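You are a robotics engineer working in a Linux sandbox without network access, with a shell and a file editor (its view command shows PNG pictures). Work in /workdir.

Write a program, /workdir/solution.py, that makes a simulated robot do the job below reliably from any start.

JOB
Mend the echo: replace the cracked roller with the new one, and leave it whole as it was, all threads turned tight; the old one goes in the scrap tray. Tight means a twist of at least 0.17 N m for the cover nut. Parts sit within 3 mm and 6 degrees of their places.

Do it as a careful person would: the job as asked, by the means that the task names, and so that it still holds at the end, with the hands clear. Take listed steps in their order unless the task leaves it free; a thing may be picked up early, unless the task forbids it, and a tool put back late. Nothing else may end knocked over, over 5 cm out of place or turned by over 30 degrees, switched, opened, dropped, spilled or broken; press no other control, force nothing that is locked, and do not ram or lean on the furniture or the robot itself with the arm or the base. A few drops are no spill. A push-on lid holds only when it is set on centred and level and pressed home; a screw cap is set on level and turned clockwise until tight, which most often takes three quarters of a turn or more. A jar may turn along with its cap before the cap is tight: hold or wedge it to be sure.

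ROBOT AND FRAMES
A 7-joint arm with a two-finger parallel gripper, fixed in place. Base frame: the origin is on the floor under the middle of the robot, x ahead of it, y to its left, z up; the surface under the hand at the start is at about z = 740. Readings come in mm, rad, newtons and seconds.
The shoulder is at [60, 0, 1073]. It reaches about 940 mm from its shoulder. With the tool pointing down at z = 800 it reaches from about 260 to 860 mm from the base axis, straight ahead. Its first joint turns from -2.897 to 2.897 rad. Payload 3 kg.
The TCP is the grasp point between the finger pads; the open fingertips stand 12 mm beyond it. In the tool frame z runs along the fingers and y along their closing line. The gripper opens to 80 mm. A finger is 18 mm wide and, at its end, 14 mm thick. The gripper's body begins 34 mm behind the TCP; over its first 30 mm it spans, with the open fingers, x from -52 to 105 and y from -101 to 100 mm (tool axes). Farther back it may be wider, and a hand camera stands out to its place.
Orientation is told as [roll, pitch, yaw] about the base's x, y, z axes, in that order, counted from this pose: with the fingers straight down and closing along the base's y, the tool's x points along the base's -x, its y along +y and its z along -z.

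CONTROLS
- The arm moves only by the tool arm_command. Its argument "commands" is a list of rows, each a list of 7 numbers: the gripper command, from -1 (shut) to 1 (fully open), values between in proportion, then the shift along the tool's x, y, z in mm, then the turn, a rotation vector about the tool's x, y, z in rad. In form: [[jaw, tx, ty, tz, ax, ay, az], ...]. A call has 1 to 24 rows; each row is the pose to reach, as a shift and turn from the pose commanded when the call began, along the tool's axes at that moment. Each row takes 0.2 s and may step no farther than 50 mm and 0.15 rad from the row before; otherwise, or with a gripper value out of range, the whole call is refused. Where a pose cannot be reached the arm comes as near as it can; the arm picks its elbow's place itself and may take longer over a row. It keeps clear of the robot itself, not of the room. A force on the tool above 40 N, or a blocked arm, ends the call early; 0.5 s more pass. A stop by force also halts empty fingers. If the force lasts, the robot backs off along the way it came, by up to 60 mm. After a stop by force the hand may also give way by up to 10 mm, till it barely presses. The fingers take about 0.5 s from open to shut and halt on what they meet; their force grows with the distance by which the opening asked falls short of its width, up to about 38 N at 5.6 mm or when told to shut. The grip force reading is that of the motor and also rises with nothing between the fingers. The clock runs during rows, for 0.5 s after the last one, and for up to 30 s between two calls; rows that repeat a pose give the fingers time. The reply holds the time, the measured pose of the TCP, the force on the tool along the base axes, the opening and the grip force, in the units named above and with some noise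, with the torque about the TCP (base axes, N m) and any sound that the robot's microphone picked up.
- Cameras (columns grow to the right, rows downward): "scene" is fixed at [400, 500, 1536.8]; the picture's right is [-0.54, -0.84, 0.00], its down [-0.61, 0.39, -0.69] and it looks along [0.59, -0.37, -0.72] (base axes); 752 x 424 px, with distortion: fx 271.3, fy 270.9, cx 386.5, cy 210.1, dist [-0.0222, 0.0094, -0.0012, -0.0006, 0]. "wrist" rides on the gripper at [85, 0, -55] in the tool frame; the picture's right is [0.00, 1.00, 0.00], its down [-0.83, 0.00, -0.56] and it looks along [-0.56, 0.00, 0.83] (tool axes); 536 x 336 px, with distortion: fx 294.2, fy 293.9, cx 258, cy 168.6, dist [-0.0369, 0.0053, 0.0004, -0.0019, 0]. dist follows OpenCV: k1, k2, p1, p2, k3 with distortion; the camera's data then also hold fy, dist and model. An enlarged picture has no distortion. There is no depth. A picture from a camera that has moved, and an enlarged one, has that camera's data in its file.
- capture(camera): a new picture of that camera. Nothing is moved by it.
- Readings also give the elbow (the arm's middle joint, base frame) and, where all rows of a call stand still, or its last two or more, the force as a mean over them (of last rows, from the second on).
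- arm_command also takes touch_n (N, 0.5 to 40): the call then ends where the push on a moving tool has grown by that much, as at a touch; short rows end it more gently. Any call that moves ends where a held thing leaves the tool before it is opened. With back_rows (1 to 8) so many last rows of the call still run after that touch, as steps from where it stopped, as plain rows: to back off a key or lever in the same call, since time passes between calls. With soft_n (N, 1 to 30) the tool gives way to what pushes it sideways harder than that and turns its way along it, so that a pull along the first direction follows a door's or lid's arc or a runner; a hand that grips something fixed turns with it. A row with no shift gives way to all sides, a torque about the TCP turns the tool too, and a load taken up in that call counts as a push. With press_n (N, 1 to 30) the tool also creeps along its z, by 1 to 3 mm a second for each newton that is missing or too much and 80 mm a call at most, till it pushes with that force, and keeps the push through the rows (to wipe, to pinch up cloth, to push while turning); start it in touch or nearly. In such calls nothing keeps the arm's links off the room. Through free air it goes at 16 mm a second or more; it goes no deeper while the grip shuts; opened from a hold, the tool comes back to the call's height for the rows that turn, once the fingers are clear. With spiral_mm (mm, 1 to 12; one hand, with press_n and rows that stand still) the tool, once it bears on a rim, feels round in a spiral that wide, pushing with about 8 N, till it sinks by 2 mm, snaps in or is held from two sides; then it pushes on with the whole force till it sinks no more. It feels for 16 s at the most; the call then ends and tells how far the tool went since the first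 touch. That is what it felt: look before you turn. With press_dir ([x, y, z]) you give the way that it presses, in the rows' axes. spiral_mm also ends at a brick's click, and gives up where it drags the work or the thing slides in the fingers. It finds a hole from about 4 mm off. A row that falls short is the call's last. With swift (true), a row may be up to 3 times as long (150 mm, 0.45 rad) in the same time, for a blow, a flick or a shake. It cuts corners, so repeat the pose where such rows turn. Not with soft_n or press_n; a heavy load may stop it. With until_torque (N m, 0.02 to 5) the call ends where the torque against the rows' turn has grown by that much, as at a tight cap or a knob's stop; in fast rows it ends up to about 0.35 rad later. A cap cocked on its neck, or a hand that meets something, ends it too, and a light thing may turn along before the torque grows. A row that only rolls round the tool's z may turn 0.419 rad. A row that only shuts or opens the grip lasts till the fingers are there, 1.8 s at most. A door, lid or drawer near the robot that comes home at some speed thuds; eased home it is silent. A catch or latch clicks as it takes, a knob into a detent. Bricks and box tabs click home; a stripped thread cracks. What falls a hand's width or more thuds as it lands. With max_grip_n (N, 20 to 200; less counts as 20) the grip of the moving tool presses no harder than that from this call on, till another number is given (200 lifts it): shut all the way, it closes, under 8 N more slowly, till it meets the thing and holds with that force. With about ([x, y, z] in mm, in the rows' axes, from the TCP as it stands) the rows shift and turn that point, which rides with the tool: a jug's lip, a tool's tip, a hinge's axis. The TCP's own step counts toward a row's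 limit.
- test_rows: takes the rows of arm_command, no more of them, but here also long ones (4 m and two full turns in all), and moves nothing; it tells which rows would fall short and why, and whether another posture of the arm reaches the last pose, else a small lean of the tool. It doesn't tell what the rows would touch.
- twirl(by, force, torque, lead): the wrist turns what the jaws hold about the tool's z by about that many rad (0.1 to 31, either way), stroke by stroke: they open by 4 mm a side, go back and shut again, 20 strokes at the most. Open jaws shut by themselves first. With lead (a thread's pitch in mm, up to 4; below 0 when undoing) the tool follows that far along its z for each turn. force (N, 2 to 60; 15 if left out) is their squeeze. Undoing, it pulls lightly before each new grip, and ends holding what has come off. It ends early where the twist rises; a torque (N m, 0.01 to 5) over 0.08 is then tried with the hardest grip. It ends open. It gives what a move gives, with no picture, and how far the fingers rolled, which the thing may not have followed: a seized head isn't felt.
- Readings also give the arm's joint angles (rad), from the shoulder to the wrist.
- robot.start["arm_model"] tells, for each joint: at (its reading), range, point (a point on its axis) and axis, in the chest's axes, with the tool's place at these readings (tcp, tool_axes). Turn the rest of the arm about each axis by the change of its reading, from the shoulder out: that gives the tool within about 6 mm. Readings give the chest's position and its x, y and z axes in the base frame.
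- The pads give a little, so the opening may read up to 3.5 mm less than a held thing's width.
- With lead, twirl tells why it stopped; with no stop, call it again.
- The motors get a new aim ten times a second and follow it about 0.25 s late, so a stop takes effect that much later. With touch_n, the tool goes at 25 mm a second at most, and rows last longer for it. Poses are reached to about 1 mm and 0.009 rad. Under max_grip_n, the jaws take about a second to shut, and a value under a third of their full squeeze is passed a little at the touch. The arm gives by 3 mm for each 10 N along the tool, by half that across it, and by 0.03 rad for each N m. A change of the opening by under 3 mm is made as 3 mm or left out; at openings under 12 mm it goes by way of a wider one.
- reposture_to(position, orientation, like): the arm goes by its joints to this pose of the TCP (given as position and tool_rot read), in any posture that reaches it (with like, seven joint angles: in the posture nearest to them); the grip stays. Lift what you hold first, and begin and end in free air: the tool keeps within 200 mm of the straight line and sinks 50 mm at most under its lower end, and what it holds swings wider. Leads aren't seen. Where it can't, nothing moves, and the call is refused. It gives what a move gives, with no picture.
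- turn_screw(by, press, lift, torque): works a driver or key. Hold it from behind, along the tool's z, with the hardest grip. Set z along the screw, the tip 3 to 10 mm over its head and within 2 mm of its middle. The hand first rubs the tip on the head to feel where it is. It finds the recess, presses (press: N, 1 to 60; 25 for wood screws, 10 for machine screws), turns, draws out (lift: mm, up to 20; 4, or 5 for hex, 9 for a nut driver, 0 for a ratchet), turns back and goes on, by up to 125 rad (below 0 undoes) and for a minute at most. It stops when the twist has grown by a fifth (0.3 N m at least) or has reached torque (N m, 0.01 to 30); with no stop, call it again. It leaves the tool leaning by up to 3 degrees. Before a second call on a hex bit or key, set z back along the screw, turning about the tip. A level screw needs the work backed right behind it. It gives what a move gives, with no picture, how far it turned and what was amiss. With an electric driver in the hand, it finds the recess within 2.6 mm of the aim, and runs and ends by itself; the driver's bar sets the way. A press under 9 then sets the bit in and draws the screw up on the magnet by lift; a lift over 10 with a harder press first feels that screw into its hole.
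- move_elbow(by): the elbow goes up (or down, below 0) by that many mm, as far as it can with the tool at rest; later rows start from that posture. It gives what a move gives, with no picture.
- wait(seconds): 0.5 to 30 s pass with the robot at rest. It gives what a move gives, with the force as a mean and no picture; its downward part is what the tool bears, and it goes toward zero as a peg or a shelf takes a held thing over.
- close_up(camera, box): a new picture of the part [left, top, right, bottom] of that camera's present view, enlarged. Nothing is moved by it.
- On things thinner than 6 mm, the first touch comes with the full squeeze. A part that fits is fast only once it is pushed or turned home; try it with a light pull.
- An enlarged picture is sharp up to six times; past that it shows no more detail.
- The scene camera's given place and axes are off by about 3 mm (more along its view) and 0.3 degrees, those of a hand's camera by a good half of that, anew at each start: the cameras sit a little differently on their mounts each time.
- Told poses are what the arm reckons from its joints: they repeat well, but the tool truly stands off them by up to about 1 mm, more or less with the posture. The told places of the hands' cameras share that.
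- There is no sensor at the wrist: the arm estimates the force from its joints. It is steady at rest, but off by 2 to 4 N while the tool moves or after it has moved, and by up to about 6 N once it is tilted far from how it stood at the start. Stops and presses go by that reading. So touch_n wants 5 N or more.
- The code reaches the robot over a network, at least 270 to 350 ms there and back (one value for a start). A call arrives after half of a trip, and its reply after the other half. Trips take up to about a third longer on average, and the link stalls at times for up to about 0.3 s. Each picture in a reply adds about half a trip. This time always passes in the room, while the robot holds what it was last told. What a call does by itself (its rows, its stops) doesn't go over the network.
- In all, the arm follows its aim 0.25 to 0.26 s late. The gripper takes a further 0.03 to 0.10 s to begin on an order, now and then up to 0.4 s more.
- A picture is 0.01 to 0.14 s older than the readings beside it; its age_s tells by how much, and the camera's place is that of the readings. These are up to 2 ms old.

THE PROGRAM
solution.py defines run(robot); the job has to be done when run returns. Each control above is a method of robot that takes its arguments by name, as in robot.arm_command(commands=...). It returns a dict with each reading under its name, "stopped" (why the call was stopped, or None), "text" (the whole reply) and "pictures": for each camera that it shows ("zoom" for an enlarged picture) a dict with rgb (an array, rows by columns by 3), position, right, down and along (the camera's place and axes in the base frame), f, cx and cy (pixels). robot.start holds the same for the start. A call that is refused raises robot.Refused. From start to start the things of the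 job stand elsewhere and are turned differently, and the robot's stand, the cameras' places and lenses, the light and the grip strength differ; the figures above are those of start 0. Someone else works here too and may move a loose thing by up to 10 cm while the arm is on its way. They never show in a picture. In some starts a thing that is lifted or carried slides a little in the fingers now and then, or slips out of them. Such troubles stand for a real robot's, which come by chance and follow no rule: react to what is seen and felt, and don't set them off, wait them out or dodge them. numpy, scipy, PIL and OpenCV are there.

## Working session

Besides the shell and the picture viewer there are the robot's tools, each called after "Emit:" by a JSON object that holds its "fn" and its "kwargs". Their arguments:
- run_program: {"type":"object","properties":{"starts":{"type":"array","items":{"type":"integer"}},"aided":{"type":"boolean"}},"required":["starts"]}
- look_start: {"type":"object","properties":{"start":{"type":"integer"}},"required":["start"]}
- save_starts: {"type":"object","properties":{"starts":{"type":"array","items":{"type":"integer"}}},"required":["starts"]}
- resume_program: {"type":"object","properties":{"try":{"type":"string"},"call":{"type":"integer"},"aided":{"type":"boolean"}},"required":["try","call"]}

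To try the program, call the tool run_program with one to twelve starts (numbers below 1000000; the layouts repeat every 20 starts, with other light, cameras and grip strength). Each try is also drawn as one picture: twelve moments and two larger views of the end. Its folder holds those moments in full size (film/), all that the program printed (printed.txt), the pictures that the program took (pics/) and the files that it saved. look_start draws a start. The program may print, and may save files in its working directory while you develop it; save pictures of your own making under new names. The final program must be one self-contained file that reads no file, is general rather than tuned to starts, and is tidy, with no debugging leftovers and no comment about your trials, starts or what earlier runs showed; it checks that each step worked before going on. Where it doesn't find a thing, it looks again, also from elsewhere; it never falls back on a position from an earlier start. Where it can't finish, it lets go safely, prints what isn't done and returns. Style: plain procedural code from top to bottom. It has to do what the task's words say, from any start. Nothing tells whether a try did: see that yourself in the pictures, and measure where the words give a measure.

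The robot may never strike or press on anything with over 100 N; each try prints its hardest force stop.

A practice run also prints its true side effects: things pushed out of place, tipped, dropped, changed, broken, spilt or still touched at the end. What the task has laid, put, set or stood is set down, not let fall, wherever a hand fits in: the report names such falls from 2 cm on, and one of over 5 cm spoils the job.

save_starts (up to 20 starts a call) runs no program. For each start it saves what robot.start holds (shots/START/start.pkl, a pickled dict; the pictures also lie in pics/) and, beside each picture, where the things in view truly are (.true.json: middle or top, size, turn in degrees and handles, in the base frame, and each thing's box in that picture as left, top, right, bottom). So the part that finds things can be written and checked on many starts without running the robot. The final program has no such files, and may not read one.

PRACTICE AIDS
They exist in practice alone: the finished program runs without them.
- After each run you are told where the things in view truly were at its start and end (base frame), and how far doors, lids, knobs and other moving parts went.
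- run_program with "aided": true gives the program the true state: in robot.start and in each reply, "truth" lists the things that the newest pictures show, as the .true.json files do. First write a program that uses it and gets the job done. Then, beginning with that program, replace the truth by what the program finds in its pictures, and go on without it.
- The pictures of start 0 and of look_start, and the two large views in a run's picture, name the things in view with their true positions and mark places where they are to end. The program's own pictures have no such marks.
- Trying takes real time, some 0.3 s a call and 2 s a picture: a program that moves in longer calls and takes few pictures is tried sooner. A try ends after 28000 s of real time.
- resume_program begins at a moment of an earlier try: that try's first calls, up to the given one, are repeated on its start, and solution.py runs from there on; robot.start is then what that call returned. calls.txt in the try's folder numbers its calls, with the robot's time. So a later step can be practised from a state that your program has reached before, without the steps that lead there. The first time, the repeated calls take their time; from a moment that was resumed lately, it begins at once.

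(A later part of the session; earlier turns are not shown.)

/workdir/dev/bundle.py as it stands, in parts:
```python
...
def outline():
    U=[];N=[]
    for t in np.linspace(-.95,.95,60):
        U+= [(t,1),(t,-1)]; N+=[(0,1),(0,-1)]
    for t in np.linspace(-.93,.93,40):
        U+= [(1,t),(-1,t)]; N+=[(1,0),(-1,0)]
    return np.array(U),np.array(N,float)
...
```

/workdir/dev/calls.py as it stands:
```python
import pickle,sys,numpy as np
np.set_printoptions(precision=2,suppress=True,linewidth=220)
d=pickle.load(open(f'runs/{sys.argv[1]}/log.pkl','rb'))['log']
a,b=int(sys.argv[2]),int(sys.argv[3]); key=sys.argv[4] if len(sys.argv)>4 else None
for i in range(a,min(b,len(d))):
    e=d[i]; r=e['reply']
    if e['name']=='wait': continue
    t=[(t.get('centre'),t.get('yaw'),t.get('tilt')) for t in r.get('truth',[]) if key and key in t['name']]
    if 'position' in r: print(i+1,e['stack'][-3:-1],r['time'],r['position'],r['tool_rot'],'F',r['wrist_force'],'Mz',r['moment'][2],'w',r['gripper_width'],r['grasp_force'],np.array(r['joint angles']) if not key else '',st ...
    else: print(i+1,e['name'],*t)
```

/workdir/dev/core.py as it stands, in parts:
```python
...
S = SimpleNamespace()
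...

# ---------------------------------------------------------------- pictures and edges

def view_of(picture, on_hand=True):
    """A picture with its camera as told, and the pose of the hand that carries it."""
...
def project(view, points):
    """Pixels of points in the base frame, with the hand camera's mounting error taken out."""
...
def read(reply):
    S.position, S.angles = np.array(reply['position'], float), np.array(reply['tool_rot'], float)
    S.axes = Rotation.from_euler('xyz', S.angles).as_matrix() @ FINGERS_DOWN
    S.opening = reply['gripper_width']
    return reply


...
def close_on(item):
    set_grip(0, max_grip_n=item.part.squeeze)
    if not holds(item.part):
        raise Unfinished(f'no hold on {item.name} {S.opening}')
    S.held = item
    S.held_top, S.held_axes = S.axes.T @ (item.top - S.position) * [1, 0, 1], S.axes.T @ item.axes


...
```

```bash
cd /workdir; python3 dev/calls.py 016_start39 205 390 nut | grep -v swing | cut -c1-250 | awk '{print}' | sed -n '1,4p;12,20p;32,36p;44,56p'; cat > dev/lib.py <<'E'
import sys,pickle,time,json,glob,numpy as np
exec(open('/workdir/dev/core.py').read())
sys.path.insert(0,'/workdir/dev'); from vis import grid as tile
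np.set_printoptions(precision=2,suppress=True,linewidth=220)
def load(run): return pickle.load(open(f'/workdir/runs/{run}/log.pkl','rb'))['log']
def restore(e):
    s=e['state']; S.position,S.axes,S.opening,S.mount,S.echo=s['position'],s['axes'],s['opening'],s['mount'],s['echo']
    S.held_top,S.held_axes=s['held_top'],s['held_axes']
    return view_of(next(iter(e['reply']['pictures'].values())))
def pics(log,*names):
    return [(i,e) for i,e in enumerate(log) if 'state' in e and all(n in e['stack'] for n in names)]
def draw(view,outline,k=1,im=None,col=(0,255,0)):
    if im is None: im=cv2.resize((255*(view.rgb/255.)**.7).astype(np.uint8),None,fx=k,fy=k,interpolation=cv2.INTER_CUBIC if k>1 else cv2.INTER_AREA)
    if outline is not None:
        for p,w in zip(project(view,outline[0]),outline[3]):
            if w>0 and abs(p).max()<5000: cv2.circle(im,tuple(((p+.5)*k).astype(int)),1,col,-1)
    return im
def label(im,t): cv2.putText(im,str(t),(3,14),0,0.5,(255,255,0),1); return im
def save(L,cols,f='/workdir/pics/a.png'): cv2.imwrite(f,tile(L,cols)[:,:,::-1])
def truth(e,name): return [t for t in e['reply'].get('truth',[]) if name in t['name']]
E
cat > dev/t5.py <<'E'
exec(open('dev/lib.py').read())
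L=[]
for s in (22,39,37):
    log=load(f'016_start{s}')
    for i,e in pics(log):
        st=e['stack']
        if e['name']=='capture' and (e['state']['held']=='head cover' or 'pick_up' in st and e['state']['opening']>55 or 'take_off' in st and e['state']['opening']>55):
            v=restore(e); L.append(label(draw(v,None),f'{s} {i} {st[1:-1]}'))
save(L,3)
E
python3 dev/t5.py
```

```text
206 ['steer', 'move'] 412.5 [664.7, 296.0, 865.0] [-0.002, 0.002, 2.33] F [-0.4, 0.6, -0.1] Mz -0.01 w 23.2 38.6    ([664.0, 296.0, 858.0], -47.0, 0) ([697.0, 19.0, 747.0], -121.0, 0)
207 ['steer', 'move'] 414.1 [665.7, 295.4, 855.8] [-0.002, 0.002, 2.321] F [-0.5, 0.8, 1.1] Mz 0.11 w 23.1 39.3  stopped in row 1:   ([665.0, 296.0, 848.0], -48.0, 0) ([697.0, 19.0, 747.0], -121.0, 0)
208 ['screw_on', 'stroke'] 417.2 [665.2, 296.1, 855.6] [0.0, 0.0, -0.824] F [-1.4, 2.6, 1.0] Mz 0.04 w 23.1 38.7    ([665.0, 296.0, 848.0], 132.0, 0) ([697.0, 19.0, 747.0], -121.0, 0)
210 ['screw_on', 'stroke'] 423.6 [665.6, 295.5, 855.4] [0.002, 0.003, -0.818] F [5.6, -0.5, 2.9] Mz -0.16 w 23.1 38.7    ([665.0, 296.0, 848.0], -48.0, 0) ([697.0, 19.0, 747.0], -121.0, 0)
226 ['screw_on', 'stroke'] 474.2 [665.6, 295.5, 852.1] [0.002, 0.002, -0.817] F [1.9, -0.7, 1.1] Mz -0.13 w 23.1 39.4    ([665.0, 296.0, 844.0], -50.0, 0) ([697.0, 19.0, 747.0], -121.0, 0)
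228 ['screw_on', 'stroke'] 480.4 [665.6, 295.6, 852.1] [0.0, 0.004, -0.817] F [1.0, 0.2, 0.3] Mz -0.12 w 23.0 39.2    ([665.0, 296.0, 844.0], 129.0, 0) ([697.0, 19.0, 747.0], -121.0, 0)
238 ['screw_on', 'stroke'] 497.5 [665.7, 295.4, 851.3] [0.002, 0.002, -0.817] F [2.3, -0.2, 0.0] Mz -0.12 w 23.1 39.1    ([665.0, 296.0, 844.0], -51.0, 0) ([697.0, 19.0, 747.0], -121.0, 0)
248 ['screw_on', 'stroke'] 514.3 [665.5, 295.6, 852.1] [0.0, 0.002, -0.808] F [2.7, -0.2, 0.2] Mz 0.14 w 22.5 39.2    ([665.0, 296.0, 844.0], -89.0, 0) ([697.0, 19.0, 747.0], -121.0, 0)
258 ['screw_on', 'stroke'] 531.4 [665.2, 296.0, 852.1] [0.002, 0.002, -0.81] F [-3.0, 0.9, 5.2] Mz 0.13 w 22.5 38.7    ([665.0, 296.0, 844.0], -89.0, 0) ([697.0, 19.0, 747.0], -121.0, 0)
268 ['screw_on', 'stroke'] 548.3 [665.4, 295.8, 850.9] [0.002, 0.003, -0.815] F [-0.9, 0.4, 0.4] Mz -0.08 w 22.7 39.0    ([665.0, 296.0, 844.0], -91.0, 0) ([697.0, 19.0, 747.0], -121.0, 0)
278 ['screw_on', 'stroke'] 565.2 [665.0, 296.0, 850.9] [0.0, 0.0, -0.81] F [-2.7, 0.1, 1.5] Mz -0.05 w 22.7 38.7    ([664.0, 296.0, 844.0], -91.0, 0) ([697.0, 19.0, 747.0], -121.0, 0)
288 ['rise', 'move'] 580.4 [665.1, 295.6, 914.9] [0.004, -0.002, 2.327] F [-0.8, 0.1, -0.3] Mz -0.12 w 32.8 0.1    ([664.0, 296.0, 844.0], -91.0, 0) ([697.0, 19.0, 747.0], -121.0, 0)
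289 capture ([664.0, 296.0, 844.0], -91.0, 0) ([697.0, 19.0, 747.0], -121.0, 0)
301 capture ([664.0, 296.0, 844.0], -91.0, 0) ([789.0, 145.0, 865.0], -37.0, 1)
302 close_up ([664.0, 296.0, 844.0], -91.0, 0) ([789.0, 145.0, 865.0], -37.0, 1)
303 ['steer', 'move'] 601.5 [788.2, 144.5, 868.7] [0.002, 0.0, 2.07] F [-0.6, 0.9, 1.7] Mz -0.13 w 23.0 38.7    ([664.0, 296.0, 844.0], -91.0, 0) ([788.0, 145.0, 861.0], -37.0, 0)
304 ['steer', 'move'] 602.6 [788.9, 143.4, 865.6] [0.002, 0.0, 2.07] F [-0.9, 0.8, 1.8] Mz -0.05 w 23.0 38.8    ([664.0, 296.0, 844.0], -91.0, 0) ([788.0, 144.0, 858.0], -37.0, 0)
305 ['steer', 'move'] 604.2 [789.1, 143.9, 856.3] [0.0, 0.002, 2.059] F [-0.5, 0.7, 3.0] Mz 0.07 w 23.0 39.0  stopped in row 1:   ([664.0, 296.0, 844.0], -91.0, 0) ([789.0, 144.0, 848.0], -38.0, 0)
320 ['screw_on', 'stroke'] 651.3 [788.8, 142.8, 853.3] [0.002, 0.005, -1.077] F [1.4, -2.3, 1.1] Mz -0.23 w 22.5 38.8    ([665.0, 296.0, 844.0], -92.0, 0) ([788.0, 144.0, 845.0], -45.0, 0)
322 ['screw_on', 'stroke'] 657.3 [788.8, 142.4, 852.6] [0.0, 0.0, -1.08] F [2.5, -2.2, 1.0] Mz -0.01 w 22.7 38.7    ([665.0, 296.0, 844.0], -92.0, 0) ([788.0, 144.0, 845.0], 134.0, 0)
324 ['screw_on', 'stroke'] 663.4 [788.9, 142.5, 852.1] [0.002, 0.001, -1.082] F [2.2, -1.7, 0.9] Mz -0.11 w 22.7 39.2    ([665.0, 296.0, 844.0], -92.0, 0) ([788.0, 144.0, 844.0], -46.0, 0)
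326 ['screw_on', 'stroke'] 669.4 [788.8, 143.2, 852.3] [0.0, 0.003, -1.079] F [0.3, -2.2, 0.8] Mz 0.0 w 22.5 38.8    ([665.0, 296.0, 844.0], -92.0, 0) ([788.0, 144.0, 844.0], 133.0, 0)
336 ['screw_on', 'stroke'] 686.3 [788.8, 142.7, 851.2] [0.0, 0.002, -1.077] F [1.5, -1.1, 0.8] Mz 0.08 w 22.7 38.8    ([665.0, 296.0, 844.0], -92.0, 0) ([788.0, 144.0, 844.0], -47.0, 0)
346 ['screw_on', 'stroke'] 704.7 [787.5, 145.1, 851.9] [0.002, 0.003, -1.074] F [0.8, 3.3, 2.0] Mz -0.06 w 22.5 39.0    ([665.0, 296.0, 844.0], -92.0, 0) ([788.0, 144.0, 844.0], -79.0, 0)
356 ['screw_on', 'stroke'] 721.7 [787.6, 143.6, 851.3] [-0.003, 0.002, -1.08] F [-5.4, -3.1, 2.7] Mz -0.17 w 22.7 39.2    ([665.0, 296.0, 844.0], -92.0, 0) ([787.0, 143.0, 844.0], -79.0, 0)
366 ['screw_on', 'stroke'] 739.2 [787.5, 143.9, 852.1] [0.0, -0.002, -1.077] F [-2.0, -3.0, 2.4] Mz -0.19 w 22.5 39.2    ([665.0, 296.0, 844.0], -92.0, 0) ([787.0, 143.0, 844.0], -79.0, 0)
376 ['screw_on', 'stroke'] 756.7 [787.4, 143.7, 851.1] [0.0, 0.002, -1.077] F [-4.7, -2.0, 1.6] Mz -0.22 w 22.7 39.4    ([665.0, 296.0, 844.0], -92.0, 0) ([787.0, 143.0, 844.0], -80.0, 0)
386 ['rise', 'move'] 771.7 [788.0, 144.6, 914.6] [0.004, -0.002, 2.073] F [0.6, 0.2, 0.1] Mz -0.07 w 31.6 0.1    ([665.0, 296.0, 844.0], -92.0, 0) ([787.0, 143.0, 844.0], -80.0, 0)
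387 capture ([665.0, 296.0, 844.0], -92.0, 0) ([787.0, 143.0, 844.0], -80.0, 0)
388 ['rise', 'move'] 773.7 [788.1, 144.2, 1000.4] [0.004, -0.002, 2.073] F [0.0, -0.3, -0.2] Mz -0.13 w 31.6 0.1    ([665.0, 296.0, 844.0], -92.0, 0) ([787.0, 143.0, 844.0], -80.0, 0)
389 ['travel', 'move'] 776.6 [745.5, 235.5, 1000.7] [0.0, -0.002, 0.696] F [0.1, 0.3, 0.8] Mz -0.21 w 31.6 0.0    ([665.0, 296.0, 844.0], -92.0, 0) ([787.0, 143.0, 844.0], -80.0, 0)
```

View /workdir/pics/a.png

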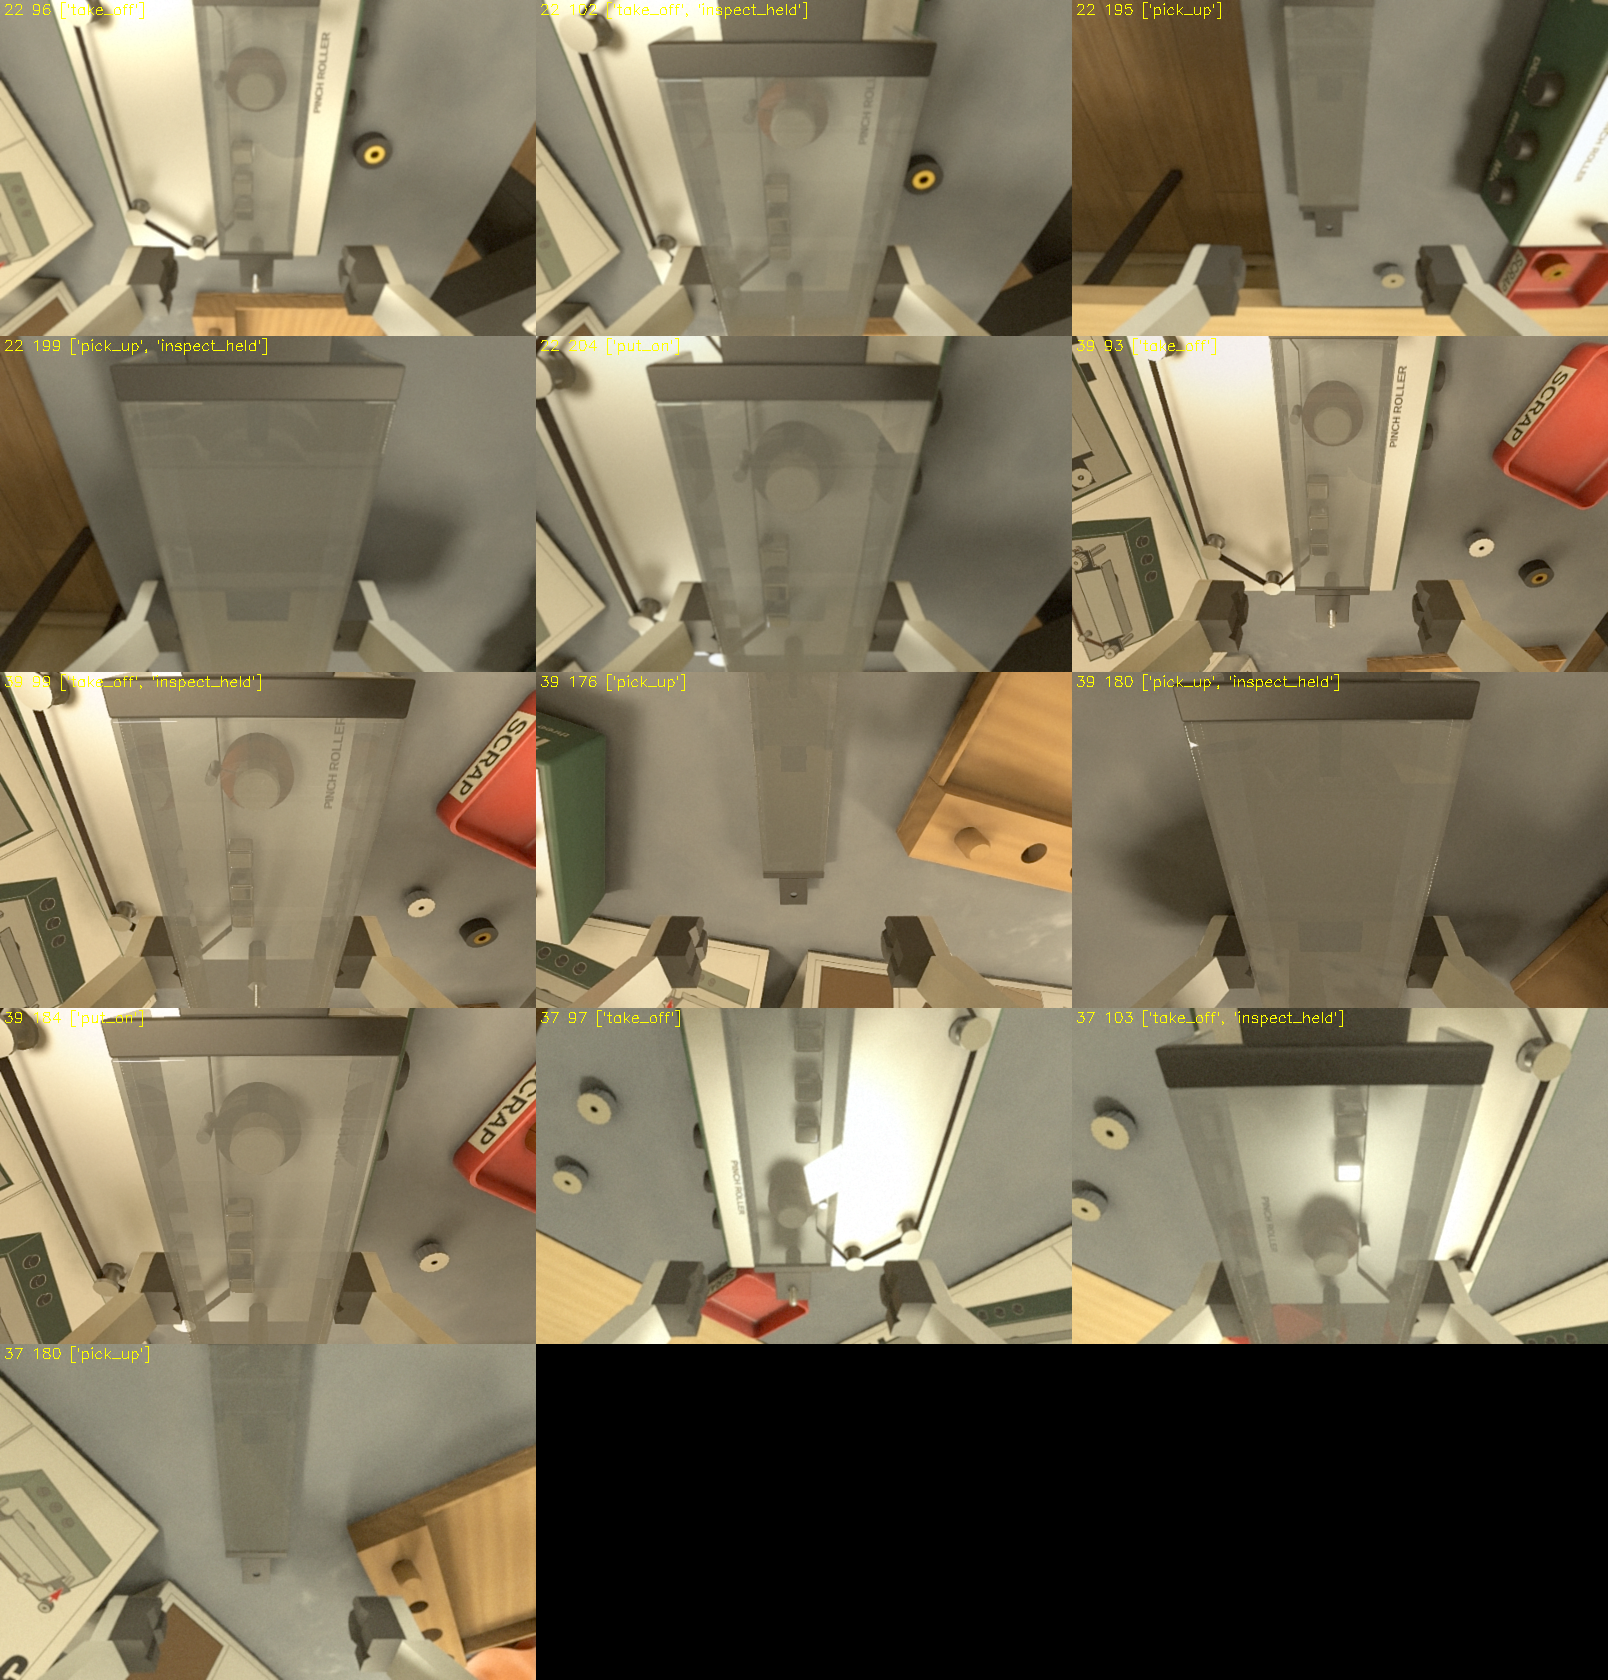

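```bash
cd /workdir && cat src/a_head.py src/b_vision.py
```

```text
"""Replace the tape echo's cracked pinch roller.

The nuts, the head cover and the roller's cap come off and are parked on the table, the cracked
roller goes into the scrap tray, and the echo is put together again around the new roller.
Lengths are in mm and angles in rad. Places on the echo are told in its own frame: the origin is the
middle of the deck, x runs along the cover and y towards the rear.
"""
from types import SimpleNamespace

import cv2
import numpy as np
from scipy.ndimage import gaussian_filter1d, map_coordinates
from scipy.spatial.transform import Rotation

UP = np.array([0.0, 0.0, 1.0])
FINGERS_DOWN = np.diag([-1.0, 1.0, -1.0])
SHOULDER = np.array([60.0, 0.0])

TABLE_Z = 740.0
DECK_Z = 802.0
DECK_HALF = (116.0, 76.0)
STUDS = (np.array([-98.0, -25.0]), np.array([98.0, -25.0]))
SPINDLE = np.array([36.0, -25.0])
COVER_MIDDLE = np.array([0.0, -25.0])
TRAVEL_Z = 878.0
CELL = 4.0
MAP_HALF = 1000.0

# rings: (radius, depth under the top, side) of round edges; side 1 is brighter inside, -1 darker, 0 either.
# width: the opening read when it is held. grip: the TCP's height over its top. squeeze: in newtons.
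# seat: the height of its top when fitted. tip: the same when it stands on the tip of its pin.
NUT = SimpleNamespace(radius=11.7, height=15.0, rings=((11.6, 0, 0), (2.7, 0, -1)),
                      width=23.0, grip=0.0, squeeze=200, seat=851.0, tip=862.5)
CAP = SimpleNamespace(radius=9.0, height=12.0, rings=((8.0, 0, 0), (9.0, 1, 0)),
                      width=17.0, grip=2.0, squeeze=30, seat=831.0, tip=839.0)
ROLLER = SimpleNamespace(radius=15.5, height=14.0, rings=((15.5, 0, 0), (8.0, 0, 1), (4.0, 0, -1)),
                         width=30.4, grip=0.6, squeeze=25, seat=818.0, tip=841.0)
COVER = SimpleNamespace(radius=25.0, height=20.0, width=49.5, grip=-4.5, squeeze=25, seat=836.0, tip=850.0)

S = SimpleNamespace()


class Unfinished(Exception):
    """The job cannot go on."""


# ---------------------------------------------------------------- geometry

def wrap(angle):
    return (angle + np.pi) % (2 * np.pi) - np.pi


def heading(angle):
    return np.array([np.cos(angle), np.sin(angle), 0.0])


def unit(vectors):
    return vectors / np.maximum(np.linalg.norm(vectors, axis=-1, keepdims=True), 1e-9)


def turn_z(angle):
    return Rotation.from_euler('z', angle).as_matrix()


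def tool_axes(yaw, pitch=0.0):
    return Rotation.from_euler('xyz', [0.0, pitch, yaw]).as_matrix() @ FINGERS_DOWN


def azimuth(point):
    return np.arctan2(point[1] - SHOULDER[1], point[0] - SHOULDER[0])


def reach_of(points):
    return np.linalg.norm(np.asarray(points)[..., :2] - SHOULDER, axis=-1)


def at_height(points, z):
    points = np.asarray(points, float)[..., :2]
    return np.concatenate([points, np.full(points.shape[:-1] + (1,), z)], -1)


def on_echo(place, z):
    return at_height(place, z) @ turn_z(S.echo[2]).T + at_height(S.echo, 0.0)


def in_echo_frame(points):
    return (points - at_height(S.echo, 0.0)) @ turn_z(S.echo[2])


def square_grid(middle, half, step, z):
    line = np.arange(-half, half + step / 2, step)
    return at_height(np.stack(np.meshgrid(middle[0] + line, middle[1] + line), -1), z)


# ---------------------------------------------------------------- pictures and edges

def view_of(picture, on_hand=True):
    """A picture with its camera as told, and the pose of the hand that carries it."""
    return SimpleNamespace(
        rgb=picture['rgb'], grey=picture['rgb'].astype(np.float32) @ np.float32([0.5, 0.4, 0.1]),
        told_eye=np.array(picture['position'], float),
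        told_axes=np.array([picture['right'], picture['down'], picture['along']], float).T,
        focal=np.array([picture['f'], picture.get('fy', picture['f'])]),
        centre=np.array([picture['cx'], picture['cy']]) - 0.5, dist=picture.get('dist', np.zeros(5)),
        on_hand=on_hand, position=S.position, axes=S.axes, opening=S.opening)


def eye_of(view):
    return view.told_eye + view.axes @ S.mount[:3] * view.on_hand


def project(view, points):
    """Pixels of points in the base frame, with the hand camera's mounting error taken out."""
    axes = Rotation.from_rotvec(view.axes @ S.mount[3:] * view.on_hand).as_matrix() @ view.told_axes
    local = (points - eye_of(view)) @ axes
    depth = np.maximum(local[..., 2], 1.0)
    x, y = np.clip(local[..., 0] / depth, -2, 2), np.clip(local[..., 1] / depth, -2, 2)
    k1, k2, p1, p2, k3 = view.dist
    r2 = x * x + y * y
    scale = 1 + r2 * (k1 + r2 * (k2 + r2 * k3))
    bent = np.stack([x * scale + 2 * p1 * x * y + p2 * (r2 + 2 * x * x),
                     y * scale + 2 * p2 * x * y + p1 * (r2 + 2 * y * y)], -1)
    return np.where(local[..., 2:] > 1, bent * view.focal + view.centre, -1e4)


def shown(view, points, pixels, margin=2):
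    """Which of the points are inside the picture and not behind a finger."""
    rows, columns = view.grey.shape
    inside = (pixels > margin).all(-1) & (pixels < np.array([columns, rows]) - 1 - margin).all(-1)
    if not view.on_hand:
        return inside
    eye = (eye_of(view) - view.position) @ view.axes
    ray = (points - eye_of(view)) @ view.axes
    share = -eye[0] / np.minimum(ray[..., 0], -1e-6)
    hit = eye + share[..., None] * ray
    return inside & ~((share < 0.9) & (hit[..., 2] < 22) & (abs(hit[..., 1]) > view.opening / 2 - 6))


def sample(image, pixels):
    """Image values at an array (rows, columns, 2) of pixel places."""
    return cv2.remap(image, pixels.astype(np.float32), None, cv2.INTER_LINEAR, borderMode=cv2.BORDER_REPLICATE)


def gradient(grey, blur):
    smooth = cv2.GaussianBlur(np.log(grey + 20), (0, 0), blur)
    return np.dstack([cv2.Sobel(smooth, cv2.CV_32F, 1, 0), cv2.Sobel(smooth, cv2.CV_32F, 0, 1)]) * blur / 8


def edge_pixels(view, points, tangents):
    """Pixels of an outline and the normals that point to its left, which is a top face's inside."""
    pixels = project(view, points)
    along = unit(project(view, points + 0.2 * tangents) - pixels)
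    return pixels, np.stack([along[..., 1], -along[..., 0]], -1)


def edge_support(view, slopes, outline):
    """How well each of many outlines lies on the picture's edges, from 0 to 1."""
    points, tangents, sides, weights = outline
    pixels, normals = edge_pixels(view, points, tangents)
    slope = sample(slopes, pixels)
    across = (slope * normals).sum(-1)
    along2 = (slope * slope).sum(-1) - across ** 2
    support = across ** 2 / (across ** 2 + 4 * along2 + 0.018 ** 2) * (across * sides >= 0)
    seen = weights * shown(view, points, pixels)
    return (support * seen).sum(-1) / np.maximum(seen.sum(-1), 0.8 * weights.sum(-1))


def find_edges(view, outline, reach):
    """The strongest edge within reach (pixels) of each point of an outline, and how many were sought."""
    points, tangents, sides, weights = outline
    pixels, normals = edge_pixels(view, points, tangents)
    index = np.flatnonzero(shown(view, points, pixels, reach + 2) & (weights > 0))
    pixels, normals, sides = pixels[index], normals[index], sides[index, None]
    steps = np.arange(-reach - 2, reach + 2.1, 0.25)
    lines = pixels[:, None] + steps[:, None] * normals[:, None]
    aside = normals[:, None, ::-1] * [1, -1]
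    profile = sum(map_coordinates(view.grey, np.moveaxis(lines + k * aside, -1, 0)[::-1], order=1, mode='nearest')
                  for k in (-1, 0, 1)) / 3
    slope = 4 * gaussian_filter1d(profile, 3, axis=1, order=1)
    slope = np.where(sides == 0, abs(slope), slope * sides)
    best = np.argmax(slope[:, 8:-8], axis=1) + 8
    before, peak, after = (slope[np.arange(len(index)), best + k] for k in (-1, 0, 1))
    offset = steps[best] + 0.125 * (before - after) / np.minimum(before - 2 * peak + after, -1e-6)
    good = (peak > 1 + 0.02 * profile.mean(1)) & (peak > before) & (peak > after)
    return index[good], (pixels + offset[:, None] * normals)[good], normals[good], len(index)


def fit_edges(views, outline_of, start, spread, reaches):
    """Fit the numbers of outline_of(numbers, view) to the edges in the views.

    spread is how far each number may be from its start. Returns the numbers, the share of the
    visible outline that was found on an edge, and how many points that is.
    """
    start, spread = np.array(start, float), np.array(spread, float)
    numbers = start.copy()
    for reach in reaches:
        edges = [find_edges(view, outline_of(numbers, view), reach) for view in views]

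        def misfit(trial):
            return np.concatenate([((project(view, outline_of(trial, view)[0][index]) - pixels) * normals).sum(-1)
                                   for view, (index, pixels, normals, _) in zip(views, edges)])

        for _ in range(5):
            errors = misfit(numbers)
            jacobian = np.array([misfit(numbers + 0.01 * step) - errors for step in np.diag(spread)]).T / 0.01
            trust = 1 / (1 + (errors / (0.2 * reach)) ** 2)
            normal = jacobian.T @ (jacobian * trust[:, None]) + np.eye(len(spread))
            numbers -= spread * np.linalg.solve(normal, jacobian.T @ (errors * trust) + (numbers - start) / spread)
    found = int((abs(misfit(numbers)) < 0.4 * reaches[-1]).sum())
    return numbers, found / max(1, sum(edge[3] for edge in edges)), found


def polyline(corners, step, side):
    """Points, tangents and sides along straight edges in the plane z = 0."""
    points, tangents = [], []
    for a, b in zip(at_height(corners[:-1], 0.0), at_height(corners[1:], 0.0)):
        count = max(1, round(np.linalg.norm(b - a) / step))
        points += [a + (b - a) * (i + 0.5) / count for i in range(count)]
        tangents += [unit(b - a)] * count
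    return np.array(points), np.array(tangents), np.full(len(points), side)


# ---------------------------------------------------------------- the echo

DECK_EDGES = polyline(np.array([(-1, -1), (1, -1), (1, 1), (-1, 1), (-1, -1)]) * DECK_HALF, 4.0, 1)


def deck_outline(pose, view=None):
    points, tangents, sides = DECK_EDGES
    axes = turn_z(pose[2]).T
    return points @ axes + at_height(pose, DECK_Z), tangents @ axes, sides, np.ones(len(sides))


def deck_candidates(views, count=4):
    """Poses at which a bright rectangle of the deck's size and height shows in the views."""
    grid = square_grid((0, 0), 900, 3.0, DECK_Z)
    field, seen = np.zeros(grid.shape[:2] + (2,), np.float32), np.zeros(grid.shape[:2], np.float32)
    for view in views:
        pixels = project(view, grid)
        visible = shown(view, grid, pixels, 5)
        slope = gradient(sample(cv2.GaussianBlur(view.grey, (0, 0), 0.7), pixels), 1.3)
        field += visible[..., None] * slope / (np.linalg.norm(slope, axis=-1, keepdims=True) + 0.08)
        seen += visible
    field /= np.sqrt(np.maximum(seen, 1))[..., None]
    best, best_yaw = np.zeros_like(seen), np.zeros_like(seen)
    for yaw in np.arange(0, np.pi, np.pi / 60):
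        points, tangents = deck_outline((0, 0, yaw))[:2]
        kernel = np.zeros((97, 97, 2), np.float32)
        cells = np.round(points[:, :2] / 3).astype(int) + 48
        np.add.at(kernel, (cells[:, 1], cells[:, 0]), np.cross(UP, tangents)[:, :2])
        score = sum(cv2.filter2D(field[..., k], -1, kernel[..., k]) for k in (0, 1))
        best_yaw[score > best] = yaw
        best = np.maximum(best, score)
    best[(reach_of(grid) < 250) | (reach_of(grid) > 850)] = 0
    poses = []
    for _ in range(count):
        cell = np.unravel_index(np.argmax(best), best.shape)
        poses.append(np.array([*grid[cell][:2], best_yaw[cell]]))
        best[np.linalg.norm(grid - grid[cell], axis=-1) < 50] = 0
    return poses


def find_deck(views):
    """The deck's pose, up to a half turn, and the share of its outline that the best view confirms."""
    results = []
    for pose in deck_candidates(views):
        for view in views:
            fitted, share, found = fit_edges([view], deck_outline, pose, (5, 5, 0.05), (7, 4, 3))
            results.append((min(share, found / len(DECK_EDGES[0]) / 0.8), fitted))
    share, pose = max(results, key=lambda result: result[0])
    return pose, share


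def face_front(views, pose):
    """Turn a deck pose by half a turn if the dark cover lies on its rear half."""
    strip = np.stack(np.meshgrid(np.arange(-60, 61, 5.0), np.arange(-35, -19, 5.0)), -1)
    brightness = []
    for yaw in (pose[2], pose[2] + np.pi):
        points = at_height(strip, COVER.seat) @ turn_z(yaw).T + at_height(pose, 0.0)
        values = [sample(view.grey, project(view, points))[shown(view, points, project(view, points))]
                  for view in views]
        brightness.append(np.median(np.concatenate(values)))
    return np.array([pose[0], pose[1], wrap(pose[2] + np.pi * (brightness[0] > brightness[1]))])


def calibrate(views):
    """Fit the echo's pose and the hand camera's mounting error to the deck as seen from all sides."""
    def outline_of(numbers, view):
        S.mount = numbers[3:]
        return deck_outline(numbers)

    numbers, share, _ = fit_edges(views, outline_of, [*S.echo, *S.mount],
                                  (5, 5, 0.05, 2, 2, 3, 0.005, 0.005, 0.005), (9, 6, 3, 2))
    S.echo, S.mount = numbers[:3], numbers[3:]
    return share
```

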